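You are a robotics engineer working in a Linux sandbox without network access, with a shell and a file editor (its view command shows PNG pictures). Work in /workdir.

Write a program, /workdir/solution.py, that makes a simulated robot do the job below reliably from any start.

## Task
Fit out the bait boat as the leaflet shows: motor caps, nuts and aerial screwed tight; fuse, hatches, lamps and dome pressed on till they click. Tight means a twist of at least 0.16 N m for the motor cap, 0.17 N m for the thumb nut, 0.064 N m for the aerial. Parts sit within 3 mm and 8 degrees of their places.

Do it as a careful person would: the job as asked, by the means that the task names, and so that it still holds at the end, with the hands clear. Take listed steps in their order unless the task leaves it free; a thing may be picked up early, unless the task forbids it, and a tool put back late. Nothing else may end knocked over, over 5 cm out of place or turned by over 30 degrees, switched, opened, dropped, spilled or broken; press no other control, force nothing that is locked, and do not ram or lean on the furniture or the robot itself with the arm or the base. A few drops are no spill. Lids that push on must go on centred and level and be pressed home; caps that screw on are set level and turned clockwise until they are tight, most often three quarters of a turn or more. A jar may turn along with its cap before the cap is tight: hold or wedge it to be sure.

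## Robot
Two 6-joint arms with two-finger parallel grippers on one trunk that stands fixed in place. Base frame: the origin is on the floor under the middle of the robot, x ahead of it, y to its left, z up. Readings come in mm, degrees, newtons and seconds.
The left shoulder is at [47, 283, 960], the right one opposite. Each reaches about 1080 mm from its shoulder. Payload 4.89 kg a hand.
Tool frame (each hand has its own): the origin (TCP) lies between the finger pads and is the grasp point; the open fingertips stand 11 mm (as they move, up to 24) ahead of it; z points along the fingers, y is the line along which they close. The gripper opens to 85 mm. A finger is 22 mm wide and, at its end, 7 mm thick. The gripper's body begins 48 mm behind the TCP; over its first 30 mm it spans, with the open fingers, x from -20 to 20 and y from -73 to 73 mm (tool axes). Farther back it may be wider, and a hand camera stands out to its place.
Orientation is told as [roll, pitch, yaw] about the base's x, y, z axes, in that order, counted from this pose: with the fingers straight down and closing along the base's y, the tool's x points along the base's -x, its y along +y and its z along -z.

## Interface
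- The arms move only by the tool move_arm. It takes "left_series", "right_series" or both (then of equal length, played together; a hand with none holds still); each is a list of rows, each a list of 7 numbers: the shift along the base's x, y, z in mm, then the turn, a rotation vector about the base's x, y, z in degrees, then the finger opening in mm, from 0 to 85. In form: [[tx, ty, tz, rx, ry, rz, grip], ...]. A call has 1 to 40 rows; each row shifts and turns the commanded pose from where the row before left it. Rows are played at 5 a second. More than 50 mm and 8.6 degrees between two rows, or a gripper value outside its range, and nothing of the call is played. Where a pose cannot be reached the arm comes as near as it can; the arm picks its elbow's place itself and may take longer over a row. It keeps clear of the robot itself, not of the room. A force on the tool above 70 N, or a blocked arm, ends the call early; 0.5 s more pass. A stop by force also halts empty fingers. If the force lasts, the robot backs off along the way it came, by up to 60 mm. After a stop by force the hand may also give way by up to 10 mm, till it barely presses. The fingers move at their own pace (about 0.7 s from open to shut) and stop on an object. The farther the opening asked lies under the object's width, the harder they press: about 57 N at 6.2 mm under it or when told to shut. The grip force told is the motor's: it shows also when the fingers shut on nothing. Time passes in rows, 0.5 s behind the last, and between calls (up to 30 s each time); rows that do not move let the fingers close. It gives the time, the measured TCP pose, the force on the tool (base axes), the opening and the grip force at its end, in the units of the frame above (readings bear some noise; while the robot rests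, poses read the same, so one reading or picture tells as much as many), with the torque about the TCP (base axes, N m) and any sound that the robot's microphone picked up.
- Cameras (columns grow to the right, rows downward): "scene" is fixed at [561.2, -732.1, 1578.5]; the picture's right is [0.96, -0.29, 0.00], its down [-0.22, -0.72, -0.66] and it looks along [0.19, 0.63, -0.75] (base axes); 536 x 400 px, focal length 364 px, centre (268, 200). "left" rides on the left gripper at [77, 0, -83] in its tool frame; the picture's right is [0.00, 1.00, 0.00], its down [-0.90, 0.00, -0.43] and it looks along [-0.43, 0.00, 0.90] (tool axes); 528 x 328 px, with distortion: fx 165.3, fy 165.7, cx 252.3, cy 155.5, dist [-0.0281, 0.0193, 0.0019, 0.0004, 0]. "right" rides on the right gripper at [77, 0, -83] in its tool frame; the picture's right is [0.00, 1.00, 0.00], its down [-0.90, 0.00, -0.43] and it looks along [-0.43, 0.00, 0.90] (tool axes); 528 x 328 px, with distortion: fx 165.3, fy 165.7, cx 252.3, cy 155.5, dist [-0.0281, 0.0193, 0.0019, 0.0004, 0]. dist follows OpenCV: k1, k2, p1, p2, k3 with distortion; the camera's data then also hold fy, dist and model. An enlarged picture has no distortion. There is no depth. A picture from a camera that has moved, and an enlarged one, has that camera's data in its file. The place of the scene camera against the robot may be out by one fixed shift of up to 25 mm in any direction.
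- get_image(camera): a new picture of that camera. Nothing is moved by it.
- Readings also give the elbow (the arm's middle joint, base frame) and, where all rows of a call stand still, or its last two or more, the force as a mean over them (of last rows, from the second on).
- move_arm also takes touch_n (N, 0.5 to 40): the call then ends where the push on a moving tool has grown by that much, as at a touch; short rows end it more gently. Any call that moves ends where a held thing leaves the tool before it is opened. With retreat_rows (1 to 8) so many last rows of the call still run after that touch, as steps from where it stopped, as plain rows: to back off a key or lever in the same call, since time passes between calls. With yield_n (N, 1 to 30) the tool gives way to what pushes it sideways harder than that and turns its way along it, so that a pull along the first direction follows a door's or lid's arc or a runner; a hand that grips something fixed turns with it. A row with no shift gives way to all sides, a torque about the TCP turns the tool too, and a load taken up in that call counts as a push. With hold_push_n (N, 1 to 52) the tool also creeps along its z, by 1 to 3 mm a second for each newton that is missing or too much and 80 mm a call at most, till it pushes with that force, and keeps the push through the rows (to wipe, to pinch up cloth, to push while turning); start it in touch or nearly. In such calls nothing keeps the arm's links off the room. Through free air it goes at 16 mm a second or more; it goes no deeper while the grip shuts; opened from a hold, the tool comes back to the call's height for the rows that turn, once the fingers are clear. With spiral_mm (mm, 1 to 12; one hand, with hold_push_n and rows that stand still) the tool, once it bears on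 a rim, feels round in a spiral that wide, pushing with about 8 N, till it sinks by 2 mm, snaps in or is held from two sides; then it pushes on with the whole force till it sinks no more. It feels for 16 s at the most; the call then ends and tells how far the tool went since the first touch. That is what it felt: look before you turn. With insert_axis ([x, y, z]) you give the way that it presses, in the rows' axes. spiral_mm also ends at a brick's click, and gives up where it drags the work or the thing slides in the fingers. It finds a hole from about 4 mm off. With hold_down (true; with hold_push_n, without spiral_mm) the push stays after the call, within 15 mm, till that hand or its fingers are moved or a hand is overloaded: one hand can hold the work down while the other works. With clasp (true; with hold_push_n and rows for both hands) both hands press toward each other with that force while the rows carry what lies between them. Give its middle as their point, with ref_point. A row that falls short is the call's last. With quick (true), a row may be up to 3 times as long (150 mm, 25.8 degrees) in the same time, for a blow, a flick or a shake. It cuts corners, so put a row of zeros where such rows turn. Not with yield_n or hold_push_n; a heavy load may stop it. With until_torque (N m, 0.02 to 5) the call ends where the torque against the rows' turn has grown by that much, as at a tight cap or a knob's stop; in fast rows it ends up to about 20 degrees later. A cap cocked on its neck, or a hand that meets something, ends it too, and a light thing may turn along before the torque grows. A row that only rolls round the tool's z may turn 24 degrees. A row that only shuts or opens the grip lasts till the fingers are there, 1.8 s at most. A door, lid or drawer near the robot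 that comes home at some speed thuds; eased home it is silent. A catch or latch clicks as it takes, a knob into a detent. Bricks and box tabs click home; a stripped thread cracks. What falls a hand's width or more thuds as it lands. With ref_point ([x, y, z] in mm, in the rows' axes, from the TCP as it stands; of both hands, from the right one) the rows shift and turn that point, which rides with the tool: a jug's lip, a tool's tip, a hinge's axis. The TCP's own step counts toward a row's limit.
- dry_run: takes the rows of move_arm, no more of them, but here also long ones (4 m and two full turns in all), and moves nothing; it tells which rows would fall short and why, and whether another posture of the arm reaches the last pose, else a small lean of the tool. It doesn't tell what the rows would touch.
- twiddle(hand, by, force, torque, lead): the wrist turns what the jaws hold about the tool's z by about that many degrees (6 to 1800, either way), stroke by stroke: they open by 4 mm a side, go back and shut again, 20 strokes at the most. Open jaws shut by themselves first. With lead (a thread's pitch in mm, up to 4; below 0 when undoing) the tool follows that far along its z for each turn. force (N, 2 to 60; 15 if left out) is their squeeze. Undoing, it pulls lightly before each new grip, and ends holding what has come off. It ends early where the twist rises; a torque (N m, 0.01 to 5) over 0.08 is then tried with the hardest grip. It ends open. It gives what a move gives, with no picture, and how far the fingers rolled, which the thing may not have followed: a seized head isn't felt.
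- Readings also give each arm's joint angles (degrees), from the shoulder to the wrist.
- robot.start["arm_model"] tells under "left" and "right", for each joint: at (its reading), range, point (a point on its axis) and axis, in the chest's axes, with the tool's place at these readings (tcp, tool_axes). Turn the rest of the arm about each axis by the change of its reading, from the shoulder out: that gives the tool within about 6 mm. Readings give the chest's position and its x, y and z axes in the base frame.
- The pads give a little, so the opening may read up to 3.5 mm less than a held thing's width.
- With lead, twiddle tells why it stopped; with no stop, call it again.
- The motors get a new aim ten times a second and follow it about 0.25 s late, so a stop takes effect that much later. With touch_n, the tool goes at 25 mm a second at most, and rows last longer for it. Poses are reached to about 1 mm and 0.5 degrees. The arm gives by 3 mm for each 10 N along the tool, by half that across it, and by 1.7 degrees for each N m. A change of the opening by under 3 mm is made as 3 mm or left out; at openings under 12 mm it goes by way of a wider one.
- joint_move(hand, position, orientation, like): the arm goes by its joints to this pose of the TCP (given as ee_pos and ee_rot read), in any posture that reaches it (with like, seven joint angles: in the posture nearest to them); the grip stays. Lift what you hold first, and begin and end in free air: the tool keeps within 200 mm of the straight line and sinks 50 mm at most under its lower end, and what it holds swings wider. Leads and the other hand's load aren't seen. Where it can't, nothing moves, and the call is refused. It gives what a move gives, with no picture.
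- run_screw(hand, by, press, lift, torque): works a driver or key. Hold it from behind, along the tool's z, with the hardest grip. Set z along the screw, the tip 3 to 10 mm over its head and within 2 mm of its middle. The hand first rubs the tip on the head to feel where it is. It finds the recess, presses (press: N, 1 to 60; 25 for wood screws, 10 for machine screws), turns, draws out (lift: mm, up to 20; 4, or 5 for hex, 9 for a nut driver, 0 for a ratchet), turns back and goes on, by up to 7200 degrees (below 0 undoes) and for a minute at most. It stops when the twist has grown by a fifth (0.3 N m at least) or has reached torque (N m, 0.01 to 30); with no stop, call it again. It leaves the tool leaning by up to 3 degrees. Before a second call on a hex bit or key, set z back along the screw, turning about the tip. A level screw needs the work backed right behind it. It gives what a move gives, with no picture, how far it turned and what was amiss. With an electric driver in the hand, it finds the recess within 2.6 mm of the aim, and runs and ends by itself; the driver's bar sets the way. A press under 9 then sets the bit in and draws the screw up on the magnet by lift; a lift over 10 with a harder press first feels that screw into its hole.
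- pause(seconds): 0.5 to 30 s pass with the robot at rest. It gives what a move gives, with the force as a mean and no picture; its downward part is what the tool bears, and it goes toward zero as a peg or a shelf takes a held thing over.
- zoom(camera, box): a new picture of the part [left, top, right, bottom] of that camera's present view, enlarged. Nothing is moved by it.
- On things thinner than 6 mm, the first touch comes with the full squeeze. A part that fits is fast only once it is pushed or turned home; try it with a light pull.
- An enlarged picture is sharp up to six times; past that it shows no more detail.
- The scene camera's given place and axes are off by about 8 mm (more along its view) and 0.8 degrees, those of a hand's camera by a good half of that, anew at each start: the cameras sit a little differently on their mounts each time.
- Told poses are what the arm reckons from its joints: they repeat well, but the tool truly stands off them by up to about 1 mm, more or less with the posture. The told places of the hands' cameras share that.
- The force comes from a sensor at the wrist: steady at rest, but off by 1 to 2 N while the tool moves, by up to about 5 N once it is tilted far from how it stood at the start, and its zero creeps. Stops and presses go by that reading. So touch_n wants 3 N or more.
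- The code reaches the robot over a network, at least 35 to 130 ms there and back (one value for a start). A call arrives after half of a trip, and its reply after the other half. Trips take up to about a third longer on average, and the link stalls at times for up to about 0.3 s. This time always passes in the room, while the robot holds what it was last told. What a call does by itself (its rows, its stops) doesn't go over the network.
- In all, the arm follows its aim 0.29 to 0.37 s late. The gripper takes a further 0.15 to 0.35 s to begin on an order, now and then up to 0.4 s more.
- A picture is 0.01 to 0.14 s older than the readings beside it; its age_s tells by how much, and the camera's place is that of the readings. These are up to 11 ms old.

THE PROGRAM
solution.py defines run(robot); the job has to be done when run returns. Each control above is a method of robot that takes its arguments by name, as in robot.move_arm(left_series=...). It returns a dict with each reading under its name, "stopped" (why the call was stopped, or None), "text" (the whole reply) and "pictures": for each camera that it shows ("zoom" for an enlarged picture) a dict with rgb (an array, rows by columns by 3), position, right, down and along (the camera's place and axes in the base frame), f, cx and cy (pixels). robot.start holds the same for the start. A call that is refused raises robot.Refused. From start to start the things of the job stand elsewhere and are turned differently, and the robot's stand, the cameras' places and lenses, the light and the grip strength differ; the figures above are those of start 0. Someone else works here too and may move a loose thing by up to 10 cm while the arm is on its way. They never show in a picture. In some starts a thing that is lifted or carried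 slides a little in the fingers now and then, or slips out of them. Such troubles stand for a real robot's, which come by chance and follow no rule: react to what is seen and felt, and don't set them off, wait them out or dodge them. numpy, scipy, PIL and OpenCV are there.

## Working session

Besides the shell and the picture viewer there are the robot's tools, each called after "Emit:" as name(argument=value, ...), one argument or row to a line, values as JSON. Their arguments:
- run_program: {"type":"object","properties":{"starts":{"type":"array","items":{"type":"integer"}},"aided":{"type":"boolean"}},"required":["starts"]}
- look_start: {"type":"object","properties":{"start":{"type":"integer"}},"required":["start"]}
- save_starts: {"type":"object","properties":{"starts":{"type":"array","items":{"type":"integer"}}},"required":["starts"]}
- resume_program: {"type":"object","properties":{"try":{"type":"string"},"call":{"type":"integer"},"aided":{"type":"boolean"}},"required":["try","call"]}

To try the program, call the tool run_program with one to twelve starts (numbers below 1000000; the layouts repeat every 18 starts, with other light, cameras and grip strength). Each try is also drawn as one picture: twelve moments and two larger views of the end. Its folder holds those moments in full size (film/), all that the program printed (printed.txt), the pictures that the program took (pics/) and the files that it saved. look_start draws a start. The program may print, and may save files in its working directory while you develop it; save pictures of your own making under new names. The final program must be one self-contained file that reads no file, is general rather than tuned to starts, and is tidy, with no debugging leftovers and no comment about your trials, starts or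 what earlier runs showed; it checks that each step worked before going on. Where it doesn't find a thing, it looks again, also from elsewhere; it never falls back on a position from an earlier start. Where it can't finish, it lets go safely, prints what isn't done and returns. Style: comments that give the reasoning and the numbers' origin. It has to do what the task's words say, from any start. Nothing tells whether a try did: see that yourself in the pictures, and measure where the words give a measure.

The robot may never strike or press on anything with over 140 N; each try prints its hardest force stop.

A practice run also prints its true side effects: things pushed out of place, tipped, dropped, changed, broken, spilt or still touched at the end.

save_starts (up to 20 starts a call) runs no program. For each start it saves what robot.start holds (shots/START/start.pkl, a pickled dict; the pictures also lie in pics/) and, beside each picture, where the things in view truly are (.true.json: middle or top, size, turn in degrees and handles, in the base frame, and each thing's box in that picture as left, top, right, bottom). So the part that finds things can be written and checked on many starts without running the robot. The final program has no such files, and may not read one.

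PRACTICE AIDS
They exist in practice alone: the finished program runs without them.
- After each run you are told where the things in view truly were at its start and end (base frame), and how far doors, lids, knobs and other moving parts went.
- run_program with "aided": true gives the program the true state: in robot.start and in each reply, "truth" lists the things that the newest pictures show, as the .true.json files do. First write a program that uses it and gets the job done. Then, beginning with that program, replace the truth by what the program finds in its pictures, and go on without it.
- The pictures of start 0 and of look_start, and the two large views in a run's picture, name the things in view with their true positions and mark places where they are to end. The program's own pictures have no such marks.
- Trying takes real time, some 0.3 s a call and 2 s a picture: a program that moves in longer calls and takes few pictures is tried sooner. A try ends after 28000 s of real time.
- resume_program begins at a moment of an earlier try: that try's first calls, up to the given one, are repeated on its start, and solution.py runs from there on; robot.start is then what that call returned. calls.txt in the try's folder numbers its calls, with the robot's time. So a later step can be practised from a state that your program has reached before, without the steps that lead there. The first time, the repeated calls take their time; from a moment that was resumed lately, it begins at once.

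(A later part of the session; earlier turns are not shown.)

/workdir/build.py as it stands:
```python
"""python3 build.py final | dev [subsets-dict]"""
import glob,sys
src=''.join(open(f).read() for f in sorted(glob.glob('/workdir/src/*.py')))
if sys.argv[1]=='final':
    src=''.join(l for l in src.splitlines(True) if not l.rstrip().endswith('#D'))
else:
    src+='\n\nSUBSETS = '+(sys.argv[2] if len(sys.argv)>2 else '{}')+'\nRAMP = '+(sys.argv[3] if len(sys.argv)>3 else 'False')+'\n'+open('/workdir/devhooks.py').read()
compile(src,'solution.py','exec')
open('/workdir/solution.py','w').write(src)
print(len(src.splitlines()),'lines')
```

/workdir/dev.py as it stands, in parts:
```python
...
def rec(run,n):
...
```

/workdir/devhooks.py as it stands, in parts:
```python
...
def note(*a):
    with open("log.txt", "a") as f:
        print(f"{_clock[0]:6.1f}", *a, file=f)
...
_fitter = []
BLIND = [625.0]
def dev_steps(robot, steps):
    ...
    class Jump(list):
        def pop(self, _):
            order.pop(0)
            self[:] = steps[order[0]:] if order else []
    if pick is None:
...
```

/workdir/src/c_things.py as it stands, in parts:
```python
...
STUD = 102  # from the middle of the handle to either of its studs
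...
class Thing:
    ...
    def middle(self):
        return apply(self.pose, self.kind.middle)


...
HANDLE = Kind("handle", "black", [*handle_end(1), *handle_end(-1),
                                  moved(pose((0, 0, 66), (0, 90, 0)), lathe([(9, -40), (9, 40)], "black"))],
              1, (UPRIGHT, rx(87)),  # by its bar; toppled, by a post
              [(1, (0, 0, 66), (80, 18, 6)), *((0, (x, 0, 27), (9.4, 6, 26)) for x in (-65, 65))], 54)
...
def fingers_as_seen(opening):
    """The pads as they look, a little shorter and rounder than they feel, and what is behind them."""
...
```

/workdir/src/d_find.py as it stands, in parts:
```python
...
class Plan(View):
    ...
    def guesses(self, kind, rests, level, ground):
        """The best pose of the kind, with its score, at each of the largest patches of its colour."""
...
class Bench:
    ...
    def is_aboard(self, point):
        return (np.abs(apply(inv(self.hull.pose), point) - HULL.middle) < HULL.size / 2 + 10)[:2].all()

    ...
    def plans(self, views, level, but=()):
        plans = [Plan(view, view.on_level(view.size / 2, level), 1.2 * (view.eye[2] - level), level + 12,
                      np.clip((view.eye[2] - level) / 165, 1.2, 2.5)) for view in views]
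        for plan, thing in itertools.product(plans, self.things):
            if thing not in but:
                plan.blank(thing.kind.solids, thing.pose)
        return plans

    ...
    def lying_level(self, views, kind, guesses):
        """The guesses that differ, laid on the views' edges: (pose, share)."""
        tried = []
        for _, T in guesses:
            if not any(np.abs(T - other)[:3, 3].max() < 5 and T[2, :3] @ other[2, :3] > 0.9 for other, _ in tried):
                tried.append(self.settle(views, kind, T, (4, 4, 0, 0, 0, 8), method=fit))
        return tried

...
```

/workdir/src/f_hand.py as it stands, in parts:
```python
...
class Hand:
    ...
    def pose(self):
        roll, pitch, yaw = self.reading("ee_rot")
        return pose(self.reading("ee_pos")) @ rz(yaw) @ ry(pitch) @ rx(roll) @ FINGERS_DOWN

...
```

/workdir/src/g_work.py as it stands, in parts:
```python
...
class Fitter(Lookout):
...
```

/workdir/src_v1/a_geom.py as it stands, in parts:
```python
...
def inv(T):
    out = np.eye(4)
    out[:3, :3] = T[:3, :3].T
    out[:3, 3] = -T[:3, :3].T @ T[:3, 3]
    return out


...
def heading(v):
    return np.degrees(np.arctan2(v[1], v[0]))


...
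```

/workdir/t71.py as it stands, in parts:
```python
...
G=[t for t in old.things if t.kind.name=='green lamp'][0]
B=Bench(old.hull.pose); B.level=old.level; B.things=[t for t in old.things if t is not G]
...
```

```bash
cd /workdir; cat >> t71.py <<'EOF'
v=rec(run,8); v.camera=v.told@mounts['right']; v.in_the_way=[(fingers_as_seen(v.opening),inv(v.camera)@v.tool)]
p=B.plans([v],B.level)[0]
g=p.guesses(G.kind,G.kind.rests[:1],B.level,'wood')
print([(T[:3,3],heading(T[:3,2]),s) for T,s in B.lying_level([v],G.kind,g)],G.pose[:3,3],heading(G.pose[:3,2]))
print([(t.kind.name,t.middle.round()) for t in B.things if np.linalg.norm(t.middle-G.middle)<120])
EOF
python3 t71.py | tail -2; sed -n 1,226p src/c_things.py
```

```text
[(array([ 614.87, -456.48,  752.07]), np.float64(-106.88756890515705), 0.5888329148292542)] [ 609.31 -455.19  752.02] -88.69067659475616
[]


# ----------------------------------------------------------------------------------------------
# The kit.  Sizes were measured by laying these outlines over close pictures.  A part's frame has
# z up when it is fitted; the hull's lies on the deck over the hopper well, x to the bow, y to port.
# ----------------------------------------------------------------------------------------------
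UPRIGHT, ON_END, ON_SIDE, UPSIDE_DOWN = np.eye(4), ry(90), rx(90), rx(180)
ANY_FACE = (UPRIGHT, ON_SIDE, ON_END, UPSIDE_DOWN)
ANY_END = (UPRIGHT, ON_END, UPSIDE_DOWN)
STUD = 102  # from the middle of the handle to either of its studs


class Kind:
    """A kind of thing.

    rests:   the ways in which it can lie on a level top, the way it is laid out first
    pinches: (axis, middle, size) of each box whose faces across that axis the pads can take
    floor:   the lowest level, in its frame, that the pads may reach when it is fitted
    clicks, tight: whether it is pressed on, or the twist (N m) to which it is screwed
    proud:   how far over its home it rests before that; lead: its thread's pitch
    """

    def __init__(self, name, colour, solids, count=1, rests=(UPRIGHT,), pinches=(), floor=0.0,
                 is_round=False, clicks=False, tight=None, proud=0.0, lead=0.0):
        self.name, self.colour, self.solids, self.count = name, colour, solids, count
        self.rests, self.pinches, self.floor = rests, pinches, floor
        self.is_round, self.clicks, self.tight, self.proud, self.lead = is_round, clicks, tight, proud, lead
        self.points = np.vstack([solid.points for solid in solids])
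        self.size = np.ptp(self.points, axis=0)
        self.middle = self.points.min(0) + self.size / 2
        self.top = np.array([self.size[0] / 2 if solids[0].hollow else 0, 0, self.points[:, 2].max()])  # to press on
        self.skin = skin(solids, max(6.0, self.size.max() / 25))
        self.spins = np.array([rz(a) for a in range(0, 360, 15 if is_round else 180)])  # all look alike
        self.turned_over = pose(self.middle) @ UPSIDE_DOWN @ pose(-self.middle)

    def resting(self, rest, at, level, turn=0.0):
        """Its pose when it lies in that way on that level, with its middle over the point at."""
        T = rz(turn) @ rest
        return shifted(T, [*(at[:2] - apply(T, self.middle)[:2]), level - apply(T, self.points)[:, 2].min()])

    def turns(self, rest):
        """The turns about the vertical that look different when it lies in that way."""
        upright = abs(rest[2, 2]) > 0.9
        if upright and self.is_round:
            return [0]
        step = np.clip(700 / self.size.max(), 4, 18)  # its ends move by 6 mm
        return np.arange(0, 180 if upright else 360, step)


class Thing:
    def __init__(self, kind, where):
        self.kind, self.pose = kind, where
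        self.seat = None  # its pose on the hull, once it is there
        self.fast = False  # whether it has clicked there, or is screwed tight
        self.turned = 0.0  # how far it has been screwed since it was set on

    @property
    def middle(self):
        return apply(self.pose, self.kind.middle)


def flats(size, axes):
    return [("xyz".index(axis), (0, 0, size[2] / 2), size) for axis in axes]


def waist(diameter, low, high):
    """A cylinder touches the pads along a line; a strip of 6 mm stands for it."""
    return [(1, (0, 0, (low + high) / 2), (6, diameter, high - low))]


def ring(outer, inner, z, colour, ground, at=(0, 0)):
    return [lathe([(outer, z)], colour, at), lathe([(inner, z + 0.01)], ground, at)]


def lid(length, width, height, colour, rounding):
    """A rounded box with the crease round its top, which is easily taken for the outline if left out."""
    inset = 0.29 * rounding
    return [block(length, width, 0, height, colour, rounding=rounding),
            block(length - 2 * inset, width - 2 * inset, height - inset, height - inset, colour)]


def moved(T, solid):
    return Solid(apply(T, solid.points), solid.colour, solid.outline)


def lamp(colour):
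    solids = [lathe([(10.7, 0), (10.7, 11.3)], "black"),
              lathe([(10.8, 11.3), (10.4, 22.4), (8, 26.5), (4.2, 28.1), (0.5, 28.8)], colour)]
    return Kind(colour + " lamp", colour, solids, 1, (ON_END, UPRIGHT), waist(21.3, 0, 22), 2.5,
                is_round=True, clicks=True, proud=1.5)


def handle_end(side):
    return [block(56, 24, 0, 8, "black", at=(86 * side, 0)), lathe([(3.6, 8.01)], None, (STUD * side, 0)),
            lathe([(4.7, 8), (4.7, 53)], "black", (65 * side, 0)),
            Solid([(side * (x + dx), y, z + dz) for x, z in ((65, 52), (40, 66)) for y in (-4, 4)
                   for dx, dz in ((3, 3.6), (-3, -3.6))], "black", outline=False)]


MOTOR = Kind("motor", "yellow",
             [lathe([(14, 0), (14, 14)]), lathe([(14, 14), (14, 40)], "yellow"),
              lathe([(14, 40), (14, 49)], outline=False), lathe([(14, 49), (14, 54), (13, 55)], "black"),
              lathe([(4, 55.1)], "brass")],
             2, ANY_END, waist(28, 0, 54), 43, is_round=True)
CAP = Kind("motor cap", "black",
           [lathe([(22.85, 0), (23, 3), (23, 23.2), (21.1, 29)], "black"), lathe([(21.1, 29.01)], "black")],
           2, ANY_END, waist(45.3, 0, 27), 8, is_round=True, tight=0.16, proud=4, lead=2.5)
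BATTERY = Kind("battery", "blue", [block(85, 34, 0, 52, "blue", rounding=2.8), block(60, 18, 52.1, 52.1, "white")],
               2, ANY_FACE, flats((85, 34, 52), "yz"), 39)
HATCH = Kind("battery hatch", "black", lid(106.2, 54.3, 25, "black", 2.4),
             2, ANY_FACE, flats((106, 54, 25), "yz"), 5, clicks=True, proud=1.3)
FUSE = Kind("fuse", "orange", [block(8.9, 28.2, 0, 19.5, "orange", rounding=0.4),
                               *(block(1, 8, -12, 0, at=(0, y)) for y in (-6.8, 6.8))],
            1, (ON_END, ON_SIDE, UPSIDE_DOWN), flats((9, 29, 19.5), "xy"), 4, clicks=True, proud=3.2)
RECEIVER = Kind("receiver", "grey",
                [Solid([*block(26, 33.6, 2.5, 32, rounding=0.7).points, *block(21.4, 29, 0, 0).points], "grey")],
                1, ANY_FACE, flats((26, 34, 32), "xyz"), 19)
BOW_HATCH = Kind("bow hatch", "olive", lid(72.1, 56, 26, "olive", 2.3),
                 1, ANY_FACE, flats((72, 56, 26), "xyz"), 5, clicks=True, proud=2)
HOPPER = Kind("hopper", "grey",
              [Solid([*block(96, 51.4, 50, 56, rounding=2).points, *block(92, 47, 0, 6, rounding=2).points],
                     "grey", hollow=True), block(92, 49, 56.1, 56.1)],
              1, ANY_FACE, flats((96, 51.4, 56), "yz"), 38)
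HANDLE = Kind("handle", "black", [*handle_end(1), *handle_end(-1),
                                  moved(pose((0, 0, 66), (0, 90, 0)), lathe([(9, -40), (9, 40)], "black"))],
              1, (UPRIGHT, rx(87)),  # by its bar; toppled, by a post
              [(1, (0, 0, 66), (80, 18, 6)), *((0, (x, 0, 27), (9.4, 6, 26)) for x in (-65, 65))], 54)
NUT = Kind("thumb nut", "brass", [lathe([(12.1, 0), (12, 11)], "brass"), lathe([(3.8, 11.01)])],
           2, (UPRIGHT, ON_END), waist(24.4, 0, 11), 2.5, is_round=True, tight=0.17, proud=5.7, lead=1)
LAMPS = {colour: lamp(colour) for colour in ("white", "green", "red")}
AERIAL = Kind("aerial", "black",
              [lathe([(8.3, 0), (8.3, 13)], "brass"), lathe([(8.9, 13), (8.8, 25), (4.3, 29)], "black"),
               lathe([(4.3, 29), (3.4, 112)], "black"), lathe([(4.3, 112), (4.3, 121)], "black")],
              1, (UPRIGHT, ry(92.5)), waist(7.8, 30, 112), 50, is_round=True, tight=0.064, proud=3, lead=1)
DOME = Kind("dome", "cream", [lathe([(19.1, 0), (19.1, 8.3), (18.5, 13), (14.2, 18.5), (8, 20.5)], "cream")],
            1, ANY_END, waist(37.6, 0, 8.3), 1.5, is_round=True, clicks=True, proud=2.5)
BLOCK = Kind("block", "pine", [block(90, 50, 0, 16, "pine", rounding=0.5)])
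# Large things first: once found, they can't be taken for smaller ones of the same colour.
KIT = [HANDLE, HATCH, HOPPER, BATTERY, BLOCK, AERIAL, BOW_HATCH, CAP, DOME, MOTOR, RECEIVER, FUSE,
       *LAMPS.values(), NUT]

DECK_HEIGHT = 92.0
DECK_EDGE = [(x, y * side) for side in (1, -1) for x, y in
             [(-190, 95), (-187, 102), (-180, 105), (125, 105), (175, 85.7), (215, 51.8), (241, 7)]]
LAMP_POSTS = {"white": (-168, 0), "green": (100, -74), "red": (100, 74)}


def hull_body():
    body = [(x * wide, y * wide ** 2, z) for x, y in DECK_EDGE for wide, z in ((1, -0.1), (1.006, -40), (0.95, -85))]
    shaft = lathe([(13.4, 0), (13.4, 21)], outline=False)
    return [Solid(body, "olive", outline=False), Solid([(x, y, 0) for x, y in DECK_EDGE], "olive"),
            *(moved(pose((-185, y, -58), (0, -90, 0)), shaft) for y in (-50, 50))]


def deck_fittings():
    solids = [block(98, 54, 0.01, 0.01), block(27.5, 35.6, 0.01, 0.01, at=(152.1, 0)),  # wells: hopper, receiver
              block(65, 49, 0, 3.9, at=(165, 0), hollow=True),  # the bow hatch's coaming
              lathe([(8.9, 0), (8.9, 6.8), (8, 7.8)], "black", (-165, -74)),  # posts: dome, aerial
              lathe([(2.8, 0), (2.8, 8.6), (2, 9.6)], "brass", (-168, 74))]
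    for colour, at in LAMP_POSTS.items():
        solids += ring(14.6, 11.3, 0.01, colour, "olive", at) + [lathe([(6, 0), (6, 8.2), (4.8, 9.7)], None, at)]
    for side in (1, -1):
        solids += [lathe([(10.65, 0), (10.65, 11), (10, 12)], "black", (STUD * side, 0)),  # the handle's boss and stud
                   lathe([(2.9, 12), (2.9, 30.5), (1.9, 32)], None, (STUD * side, 0)),
                   lathe([(18.55, 0), (18.55, 8.1), (17.5, 9.1)], "black", (-110, 66 * side)),  # a motor's neck
                   block(99, 47, 0, 3.8, "black", (0, 73 * side)),  # a battery's coaming
                   block(4.4, 32, 0.01, 0.01, "orange", (184 + 3.9 * side, 0))]  # the fuse's holder
    return solids


DECK_FITTINGS = deck_fittings()
HULL = Kind("hull", "olive", hull_body() + DECK_FITTINGS)
# The leaflet is an A3 sheet on a stand that leans back by 30 degrees; its origin is under its front edge.
LEAFLET = Kind("leaflet", "white",
               [Solid([(x, y, z) for y in (-212, 212) for x, z in ((0, 0), (151, 262))], "white"),
                Solid([(x, y, z) for y in (-214, 214) for x, z in ((1, 0), (152, 262), (240, 0))], outline=False)])

# The leaflet's steps in their order: each part and where its origin ends, in the hull's frame.
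STEPS = [(MOTOR, (-110, 66, -30.5)), (MOTOR, (-110, -66, -30.5)), (CAP, (-110, 66, 0.3)), (CAP, (-110, -66, 0.3)),
         (BATTERY, (0, 73, -32)), (BATTERY, (0, -73, -32)), (HATCH, (0, 73, 0)), (HATCH, (0, -73, 0)),
         (FUSE, (184, 0, 1.5)), (RECEIVER, (152.1, 0, -12)), (BOW_HATCH, (165, 0, 0)), (HOPPER, (0, 0, -34)),
         (HANDLE, (0, 0, 12)), (NUT, (-STUD, 0, 19.7)), (NUT, (STUD, 0, 19.7)),
         *((LAMPS[colour], (*at, 0)) for colour, at in LAMP_POSTS.items()),
         (AERIAL, (-168, 74, 0)), (DOME, (-165, -74, 0))]


# ----------------------------------------------------------------------------------------------
# The gripper, in the tool's frame.
# ----------------------------------------------------------------------------------------------
CAMERA_IN_TOOL = pose((77, 0, -84)) @ ry(-25.45) @ rz(90)  # as told; the true mount is measured


@functools.lru_cache(None)
def fingers_as_seen(opening):
    """The pads as they look, a little shorter and rounder than they feel, and what is behind them."""
    tip, inner, r = fingertip(opening) - 1.65, opening / 2, 4.86
    edge = [(s * (10.94 - r + r * np.cos(a)), tip - r + r * np.sin(a))
            for s in (-1, 1) for a in np.radians([0, 22, 45, 68, 90])] + [(-10.94, tip - 37.4), (10.94, tip - 37.4)]
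    solids = []
    for s in (-1, 1):
        solids += [Solid([(x, s * (inner + y), z) for x, z in edge for y in (0, 6.6)]),
                   Solid([(10.95, s * (inner + y), tip - z) for y in (1.5, 6.6) for z in (r, 37.4)]),
                   block(18, 7, tip - 42, tip - 5, at=(0, s * (inner + 10)), outline=False)]
    return solids + links(opening)


def links(opening):
    """The knuckles and the links from them to the palm."""
    tip, inner = fingertip(opening), opening / 2
    inside = [(13, -77), (6, -70), (inner + 3, tip - 42), (inner + 15, tip - 42)]
    outside = [(inner + 10, tip - 41), (inner + 32, tip - 41), (inner + 32, tip - 55), (69, -64), (69, -90), (30, -90)]
    return [Solid([(x, s * y, z) for x in (-half, half) for y, z in shape], outline=False)
            for s in (-1, 1) for half, shape in ((19.5, inside), (14.5, outside))]


@functools.lru_cache(None)
def hand_points(opening):
    """Points on the fingers, close together, and on the rest of the hand, for finding what it would meet."""
    tip, inner = fingertip(opening), opening / 2
    fingers = [solid for s in (-1, 1) for solid in (block(22, 7, tip - 38, tip, at=(0, s * (inner + 3.5))),
                                                    block(18, 7, tip - 42, tip - 5, at=(0, s * (inner + 10))))]
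    rest = [block(40, 70, -95, -63), lathe([(38, -92), (40, -170)], sides=16),
            block(35, 26, -116, -83, at=(81.5, 0)), block(40, 26, -130, -110, at=(50, 0)),  # camera and bracket
            block(22, 26, -120, -83, at=(-44, 0))]
    close, coarse = skin(fingers + links(opening), 7), skin(rest + links(opening), 11)
    return close[close[:, 2] > tip - 52], coarse[coarse[:, 2] < tip - 56]
```

```bash
cd /workdir; cat mock.py | head -120; cp devhooks.py devhooks_ctx10.py
python3 - <<'EOF'
s=open('/workdir/devhooks.py').read()
s=s.replace("BLIND = [625.0]","BLIND = []")
s=s.replace("""            order.pop(0)
""","""            done = order.pop(0)
            if order and order[0] == done == 12:
                for t in _fitter[0].bench.things:
                    if t.kind is HANDLE: t.seat = None
                _pending[:] = [True]
""")
s+='''
_pending = [True]
ERRORS = [[(0, 3, 0), (0, -4.5, 0), (2.6, 0, 0), (0, 0, 3)], [(0, -3, 0), (0, 5.5, 0), (0, 0, -3.5), (1.2, 2.5, 0)]]
_errors = []
_plain_look = Fitter.look_at_load
def _look(self, target):
    views = _plain_look(self, target)
    hand = self.hand
    if RAMP and hand.load is HANDLE and _pending and self.bench.is_aboard(target[:3, 3]):
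        _pending.clear()
        if not _errors:
            _errors.extend(ERRORS[int(hand.robot.start["left_ee_pos"][0] * 10) % 2])
        dx, far, near = _errors.pop(0)
        s = np.sign(hand.held[0, 0])  # the near end (camera side) is at handle x = s * STUD
        ya, yb = (near, far) if s > 0 else (far, near)  # at +STUD, -STUD
        hand.held = hand.held @ pose((dx, (ya + yb) / 2, 0), (0, 0, np.degrees((ya - yb) / (2 * STUD))))
        note("INJECTED", dx, far, near)
    return views
Fitter.look_at_load = _look
'''
open('/workdir/devhooks.py','w').write(s)
EOF
python3 build.py dev "{None:[12,12,12,12]}" True
```

```text
"""Crude offline stand-in for the robot: only to shake out code errors.  python3 mock.py START [slip=N] [move=N]"""
import sys,os,pickle,runpy,time
import numpy as np
os.makedirs('/workdir/mockrun',exist_ok=True); os.chdir('/workdir/mockrun')
for f in os.listdir('.'): os.remove(f)
exec(open('/workdir/solution.py').read())
opts=dict(a.split('=') for a in sys.argv[2:])
K={k.name:k for k in KIT+[HULL,LEAFLET]}
found=pickle.load(open('/workdir/layouts.pkl','rb'))[int(sys.argv[1])]
WOOD=np.array([np.log(110.),.2,-.25])
def rgb_of(name,k):
    m=np.array(COLOURS[name or 'grey'][0][0])+WOOD; m[0]+=(-.18,.15,0)[k%3]*(name!='wood')
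    g=m[0]-(m[1]+m[2])/3; return tuple(np.clip(np.exp([g+m[1],g,g+m[2]])-10,0,255))
class Mock:
    class Refused(Exception): pass
    def __init__(s):
        s.things=[Thing(K[n],T.copy()) for n,T in found]; s.hull=s.things[0].pose; s.level=s.hull[2,3]-92
        s.T={h:pose((550,200*d,1060))@FINGERS_DOWN for h,d in SIDE.items()}; s.w={h:85. for h in SIDE}; s.load={h:None for h in SIDE}; s.t=0; s.n=0; s.picks=0; s.looks=0
        s.start=s.reply()
    def reply(s,stopped=None,text=''):
        r=dict(time=s.t,stopped=stopped,text=text,pictures={})
        for h in SIDE:
            r.update({h+'_ee_pos':s.T[h][:3,3].round(1).tolist(),h+'_ee_rot':Rotation.from_matrix((s.T[h]@inv(FINGERS_DOWN))[:3,:3]).as_euler('xyz',degrees=True).tolist(),h+'_grip_width':s.w[h],h+'_force':[0,0,0],h+'_torque':[0,0,0],h+'_grasp_force':0})
        return r
    def home(s,t):
        for k,at in STEPS:
            p=apply(s.hull,at)
            if k is t.kind and np.linalg.norm(p[:2]-t.pose[:2,3])<4 and t.pose[2,2]>.98: return p[2]
    def sunk(s,t,proud=1):
        z=s.home(t)
        return z+t.kind.proud*proud-t.pose[2,3] if z is not None else s.level-apply(t.pose,t.kind.points)[:,2].min()
    def between(s,h):
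        for t in s.things[2:]:
            p=apply(inv(s.T[h])@t.pose,t.kind.skin); q=p[(abs(p[:,0])<11)&(p[:,2]<fingertip(s.w[h]/2))&(p[:,2]>-15)&(abs(p[:,1])<s.w[h]/2+1)]
            if len(q): return t,np.ptp(q[:,1])
    def move_arm(s,left_series=None,right_series=None,**o):
        h='left' if left_series else 'right'; rows=left_series or right_series; assert 0<len(rows)<=40; stopped=None; text=''; s.t+=.5
        import json; json.dumps([rows,o])
        for r in rows:
            assert np.linalg.norm(r[:3])<=50 and np.linalg.norm(r[3:6])<=(24 if np.linalg.norm(r[:3])<1e-6 else 8.6) and 0<=r[6]<=85,r
            T=pose(turn=r[3:6])@s.T[h]; T[:3,3]=s.T[h][:3,3]+r[:3]; s.T[h]=T; s.t+=.2
            if not Posture(h,T[None]).spare[0]>0: print('OUT OF REACH',T[:3,3])
            if s.load[h] and r[6]>s.w[h]:
                t=s.load[h][0]; t.pose=shifted(t.pose,(min(s.sunk(t),0) if s.sunk(t,0)<0 else s.sunk(t,0))*UP); s.load[h]=None
            if not s.load[h]:
                b=s.between(h) if r[6]<s.w[h] else None
                if b and b[1]>r[6]: s.load[h]=(b[0],inv(T)@b[0].pose); s.w[h]=b[1]; s.picks+=b[0].pose[2,3]<s.level+30; s.fresh=b[0].pose[2,3]<s.level+30
                else: s.w[h]=r[6]
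            if not s.load[h] and s.w[h]==0:
                tip=apply(T,(0,0,25)); under=[t for t in s.things[2:] if np.linalg.norm(t.middle[:2]-tip[:2])<8]
                top=max([apply(t.pose,t.kind.points)[:,2].max() for t in under]+[s.hull[2,3]])
                if 'touch_n' in o and tip[2]<top: s.T[h]=shifted(T,(top-tip[2])*UP); stopped='touch'; break
                if o.get('hold_push_n',0)>30 and under: t=under[-1]; t.pose=shifted(t.pose,s.sunk(t,0)*UP); text='heard: snap'
            if s.load[h]:
                t,held=s.load[h]; t.pose=T@held
                if 'touch_n' in o and s.sunk(t)>0: s.T[h]=shifted(T,s.sunk(t)*UP); t.pose=s.T[h]@held; stopped='touch'; break
                if 'until_torque' in o:
                    t.pose=shifted(t.pose,-t.kind.lead*np.linalg.norm(r[3:6])/360*UP); s.load[h]=(t,inv(T)@t.pose)
                    if s.sunk(t,0)>0: stopped='torque'; break
                if o.get('hold_push_n',0)>20 and s.home(t): s.T[h]=shifted(T,s.sunk(t,0)*UP); t.pose=s.T[h]@held; text='heard: snap'
                if str(s.picks) in opts.get('slip','').split(',') and s.fresh and t.pose[2,3]>s.level+35:
                    s.load[h]=None; s.w[h]=0; t.pose=t.kind.resting(t.kind.rests[1],t.middle+(6,4,0),s.level,40); stopped='the held thing left the tool'; break
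        return s.reply(stopped,text)
    def pause(s,seconds): return s.reply()
    def twiddle(s,hand,by,**o):
        b=s.between(hand); s.t+=8
        if not b: return s.reply('the grip shut on nothing')
        t=b[0]; d=s.sunk(t,0); t.pose=shifted(t.pose,max(d,-2)*UP); s.w[hand]=b[1]+8
        return s.reply('the twist at the wrist rose to the torque asked for' if d>-2 else None)
    def zoom(s,camera,box):
        s.looks+=1
        if str(s.looks) in opts.get('move','').split(','):
            t=min([t for t in s.things[2:] if s.home(t) is None and t.middle[2]<s.level+50],key=lambda t:np.linalg.norm(t.middle-s.T[camera][:3,3])); t.pose=shifted(t.pose,(25,-20,0)); print('moved',t.kind.name)
        x0,y0,x1,y1=box; assert 0<=x0<x1<=528 and 0<=y0<y1<=328,box
        k=min(528/(x1-x0),328/(y1-y0)); C=s.T[camera]@CAMERA_IN_TOOL; c=(CENTRE-[x0,y0])*k
        img=np.zeros((656,1056,3),np.float32); img[:]=rgb_of('wood',0); v=View(img,C@pose((1,-2,3),(.3,.2,-.3)),165*k*2,(c-.5)*2+.5)
        items=[(apply(t.pose,so.points)[:,2].max(),so,t.pose,rgb_of(so.colour or {'leaflet':'white'}.get(t.kind.name),n)) for t in s.things for n,so in enumerate(t.kind.solids)]
        items+=[(2000,so,s.T[camera],(20+10*n,)*3) for n,so in enumerate(fingers_as_seen(round(s.w[camera],1))[::-1])]
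        for _,so,T,col in sorted(items,key=first): paint(v,[so],T,img,[tuple(map(float,col))])
        img=cv2.GaussianBlur(cv2.resize(img,(528,328),interpolation=cv2.INTER_AREA),(0,0),.7)
        return dict(time=s.t,text='',pictures=dict(zoom=dict(rgb=img.astype(np.uint8),position=C[:3,3],right=C[:3,0],down=C[:3,1],along=C[:3,2],f=165*k,cx=c[0],cy=c[1])))
t0=time.time(); m=Mock(); run(m); print('sim',round(m.t),'real',round(time.time()-t0),'pictures',m.looks)
2288 lines
```

```bash
cd /workdir; export OMP_NUM_THREADS=1; timeout 400 python3 mock.py 3 2>&1 | tail; grep -n "INJ\|swing\|swung\|touched\|TROUBLE\|MOVE" mockrun/log.txt | cut -c1-200 | head -40
```

```text
The boat is fitted out.
sim 186 real 48 pictures 41
85: 111.0 MOVE handle left cost 0.3 to seat lean 0 0 [587.55  16.49 778.26]
97: 126.9 INJECTED 0 3 0
99: 130.1 touched [ 0.07 -0.01  0.29] [ 0. -0. -0.] entry 20.0 [0. 0. 0.] True
103: 132.8 MOVE handle left cost 0.3 to seat lean 0 0 [766.23  24.97 882.39]
117: 144.7 INJECTED 0 -4.5 0
119: 147.9 touched [0.01 0.02 0.4 ] [ 0. -0. -0.] entry 20.0 [0. 0. 0.] True
123: 150.6 MOVE handle left cost 0.3 to seat lean 0 0 [766.33  25.02 882.4 ]
139: 162.5 INJECTED 2.6 0 0
141: 165.7 touched [-0.05 -0.08  0.37] [ 0. -0.  0.] entry 20.0 [0. 0. 0.] True
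145: 168.4 MOVE handle left cost 0.3 to seat lean 0 0 [766.25  25.01 882.39]
159: 175.9 INJECTED 0 0 3
161: 179.1 touched [-0.01 -0.04  0.43] [ 0. -0.  0.] entry 20.0 [0. 0. 0.] True
```

Emit:
run_program(
  starts=[5412,1801,38,45],
  aided=true,
)

```text
start 5412: the program ran to its end; ended at 262 s after 117 calls; force stops 0; side effects: none; picture: runs/022_start5412/film.png
truly, at the start (base frame, mm): drive motor middle [677.0, 505.0, 767.0], turned 90.0 degrees; battery pack middle [572.0, 474.0, 766.0], turned -78.0 degrees; drive motor middle [563.0, 274.0, 767.0], turned -164.0 degrees; battery pack middle [674.0, 374.0, 766.0], turned -74.0 degrees; receiver middle [525.0, -525.0, 756.0], turned 89.0 degrees; bait hopper middle [520.0, -108.0, 768.0], turned -83.0 degrees; carry handle middle [546.0, 73.0, 777.0], turned -100.0 degrees; motor cap middle [558.0, 360.0, 754.0], turned -1.0 degrees; battery hatch middle [918.0, 339.0, 752.0], turned -14.0 degrees; thumb nut middle [515.0, -251.0, 745.0], turned -41.0 degrees; motor cap middle [778.0, 316.0, 754.0], turned -41.0 degrees; battery hatch middle [900.0, -85.0, 752.0], turned 87.0 degrees; thumb nut middle [726.0, -314.0, 745.0], turned -71.0 degrees; fuse middle [505.0, -197.0, 744.0], turned 101.0 degrees; bow hatch middle [830.0, -368.0, 753.0], turned -177.0 degrees; red lamp middle [576.0, -209.0, 751.0], turned -39.0 degrees
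truly, at the end (base frame, mm): drive motor middle [677.0, 505.0, 767.0], turned 90.0 degrees; battery pack middle [572.0, 474.0, 766.0], turned -78.0 degrees; drive motor middle [563.0, 274.0, 767.0], turned -164.0 degrees; battery pack middle [674.0, 374.0, 766.0], turned -74.0 degrees; receiver middle [525.0, -525.0, 756.0], turned 89.0 degrees; bait hopper middle [520.0, -108.0, 768.0], turned -83.0 degrees; carry handle middle [715.0, 24.0, 881.0], turned -90.0 degrees; motor cap middle [558.0, 360.0, 754.0], turned -1.0 degrees; battery hatch middle [918.0, 339.0, 752.0], turned -14.0 degrees; thumb nut middle [515.0, -251.0, 745.0], turned -41.0 degrees; motor cap middle [778.0, 316.0, 754.0], turned -41.0 degrees; battery hatch middle [900.0, -85.0, 752.0], turned 87.0 degrees; thumb nut middle [726.0, -314.0, 745.0], turned -71.0 degrees; fuse middle [505.0, -197.0, 744.0], turned 101.0 degrees; bow hatch middle [830.0, -368.0, 753.0], turned -177.0 degrees; red lamp middle [576.0, -209.0, 751.0], turned -39.0 degrees
The boat is fitted out.

start 1801: the program ran to its end; ended at 292 s after 124 calls; force stops 0; side effects: none; picture: runs/022_start1801/film.png
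truly, at the start (base frame, mm): drive motor middle [721.0, 270.0, 767.0], turned -104.0 degrees; battery pack middle [649.0, 253.0, 766.0], turned -93.0 degrees; drive motor middle [531.0, 382.0, 767.0], turned 22.0 degrees; battery pack middle [746.0, 425.0, 766.0], turned -7.0 degrees; receiver middle [729.0, -510.0, 756.0], turned 142.0 degrees; bait hopper middle [531.0, -231.0, 768.0], turned 90.0 degrees; carry handle middle [503.0, 40.0, 777.0], turned -89.0 degrees; motor cap middle [539.0, 260.0, 754.0], turned -109.0 degrees; battery hatch middle [904.0, 288.0, 752.0], turned -103.0 degrees; thumb nut middle [946.0, -285.0, 745.0], turned 78.0 degrees; motor cap middle [608.0, 355.0, 754.0], turned 16.0 degrees; battery hatch middle [830.0, -342.0, 752.0], turned -120.0 degrees; thumb nut middle [559.0, 35.0, 745.0], turned 65.0 degrees; fuse middle [497.0, -342.0, 744.0], turned -8.0 degrees; bow hatch middle [719.0, -410.0, 753.0], turned -90.0 degrees; red lamp middle [565.0, -114.0, 751.0], turned 99.0 degrees
truly, at the end (base frame, mm): drive motor middle [721.0, 270.0, 767.0], turned -104.0 degrees; battery pack middle [649.0, 253.0, 766.0], turned -93.0 degrees; drive motor middle [531.0, 382.0, 767.0], turned 22.0 degrees; battery pack middle [746.0, 425.0, 766.0], turned -7.0 degrees; receiver middle [729.0, -510.0, 756.0], turned 142.0 degrees; bait hopper middle [531.0, -231.0, 768.0], turned 90.0 degrees; carry handle middle [715.0, -26.0, 881.0], turned 90.0 degrees; motor cap middle [539.0, 260.0, 754.0], turned -109.0 degrees; battery hatch middle [904.0, 288.0, 752.0], turned -103.0 degrees; thumb nut middle [946.0, -285.0, 745.0], turned 78.0 degrees; motor cap middle [608.0, 355.0, 754.0], turned 16.0 degrees; battery hatch middle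 [830.0, -342.0, 752.0], turned -120.0 degrees; thumb nut middle [559.0, 35.0, 745.0], turned 65.0 degrees; fuse middle [497.0, -342.0, 744.0], turned -8.0 degrees; bow hatch middle [719.0, -410.0, 753.0], turned -90.0 degrees; red lamp middle [565.0, -114.0, 751.0], turned 99.0 degrees
The boat is fitted out.

start 38: the program ran to its end; ended at 287 s after 124 calls; force stops 0; side effects: none; picture: runs/022_start38/film.png
truly, at the start (base frame, mm): drive motor middle [683.0, 476.0, 767.0], turned 72.0 degrees; battery pack middle [591.0, 288.0, 766.0], turned -111.0 degrees; drive motor middle [970.0, 233.0, 767.0], turned 113.0 degrees; battery pack middle [891.0, 168.0, 766.0], turned -66.0 degrees; receiver middle [692.0, -393.0, 756.0], turned 125.0 degrees; bait hopper middle [534.0, -263.0, 768.0], turned -114.0 degrees; carry handle middle [519.0, 14.0, 777.0], turned 91.0 degrees; motor cap middle [541.0, 192.0, 754.0], turned 156.0 degrees; battery hatch middle [844.0, 364.0, 752.0], turned 157.0 degrees; thumb nut middle [635.0, -248.0, 745.0], turned -55.0 degrees; motor cap middle [565.0, 451.0, 754.0], turned -101.0 degrees; battery hatch middle [793.0, -343.0, 752.0], turned 21.0 degrees; thumb nut middle [650.0, -310.0, 745.0], turned -86.0 degrees; fuse middle [601.0, -535.0, 744.0], turned 30.0 degrees; bow hatch middle [877.0, -218.0, 753.0], turned -100.0 degrees; red lamp middle [845.0, -422.0, 751.0], turned -23.0 degrees
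truly, at the end (base frame, mm): drive motor middle [683.0, 476.0, 767.0], turned 72.0 degrees; battery pack middle [591.0, 288.0, 766.0], turned -111.0 degrees; drive motor middle [970.0, 233.0, 767.0], turned 113.0 degrees; battery pack middle [891.0, 168.0, 766.0], turned -66.0 degrees; receiver middle [692.0, -393.0, 756.0], turned 125.0 degrees; bait hopper middle [534.0, -263.0, 768.0], turned -114.0 degrees; carry handle middle [715.0, -25.0, 881.0], turned -89.0 degrees; motor cap middle [541.0, 192.0, 754.0], turned 156.0 degrees; battery hatch middle [844.0, 364.0, 752.0], turned 157.0 degrees; thumb nut middle [635.0, -248.0, 745.0], turned -55.0 degrees; motor cap middle [565.0, 451.0, 754.0], turned -101.0 degrees; battery hatch middle [793.0, -343.0, 752.0], turned 21.0 degrees; thumb nut middle [650.0, -310.0, 745.0], turned -86.0 degrees; fuse middle [601.0, -535.0, 744.0], turned 30.0 degrees; bow hatch middle [877.0, -218.0, 753.0], turned -100.0 degrees; red lamp middle [845.0, -422.0, 751.0], turned -23.0 degrees
The boat is fitted out.

start 45: the program ran to its end; ended at 256 s after 110 calls; force stops 0; side effects: none; picture: runs/022_start45/film.png
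truly, at the start (base frame, mm): drive motor middle [782.0, 333.0, 767.0], turned -134.0 degrees; battery pack middle [739.0, 416.0, 766.0], turned 6.0 degrees; drive motor middle [553.0, 579.0, 767.0], turned 179.0 degrees; battery pack middle [644.0, 546.0, 766.0], turned -133.0 degrees; receiver middle [838.0, -322.0, 756.0], turned -102.0 degrees; bait hopper middle [506.0, -167.0, 768.0], turned 77.0 degrees; carry handle middle [506.0, 46.0, 777.0], turned 89.0 degrees; motor cap middle [638.0, 337.0, 754.0], turned -109.0 degrees; battery hatch middle [901.0, 163.0, 752.0], turned -129.0 degrees; thumb nut middle [551.0, -75.0, 745.0], turned 47.0 degrees; motor cap middle [562.0, 416.0, 754.0], turned -22.0 degrees; battery hatch middle [705.0, -274.0, 752.0], turned -121.0 degrees; thumb nut middle [514.0, -287.0, 745.0], turned 108.0 degrees; fuse middle [889.0, -144.0, 744.0], turned -175.0 degrees; bow hatch middle [628.0, -505.0, 753.0], turned 45.0 degrees; red lamp middle [887.0, -73.0, 751.0], turned 109.0 degrees
truly, at the end (base frame, mm): drive motor middle [782.0, 333.0, 767.0], turned -134.0 degrees; battery pack middle [739.0, 416.0, 766.0], turned 6.0 degrees; drive motor middle [553.0, 579.0, 767.0], turned 179.0 degrees; battery pack middle [644.0, 546.0, 766.0], turned -133.0 degrees; receiver middle [838.0, -322.0, 756.0], turned -102.0 degrees; bait hopper middle [506.0, -167.0, 768.0], turned 77.0 degrees; carry handle middle [715.0, 76.0, 881.0], turned -91.0 degrees; motor cap middle [638.0, 337.0, 754.0], turned -109.0 degrees; battery hatch middle [901.0, 163.0, 752.0], turned -129.0 degrees; thumb nut middle [551.0, -75.0, 745.0], turned 47.0 degrees; motor cap middle [562.0, 416.0, 754.0], turned -22.0 degrees; battery hatch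 middle [705.0, -274.0, 752.0], turned -121.0 degrees; thumb nut middle [514.0, -287.0, 745.0], turned 108.0 degrees; fuse middle [889.0, -144.0, 744.0], turned -175.0 degrees; bow hatch middle [628.0, -505.0, 753.0], turned 45.0 degrees; red lamp middle [887.0, -73.0, 751.0], turned 109.0 degrees
The boat is fitted out.
```

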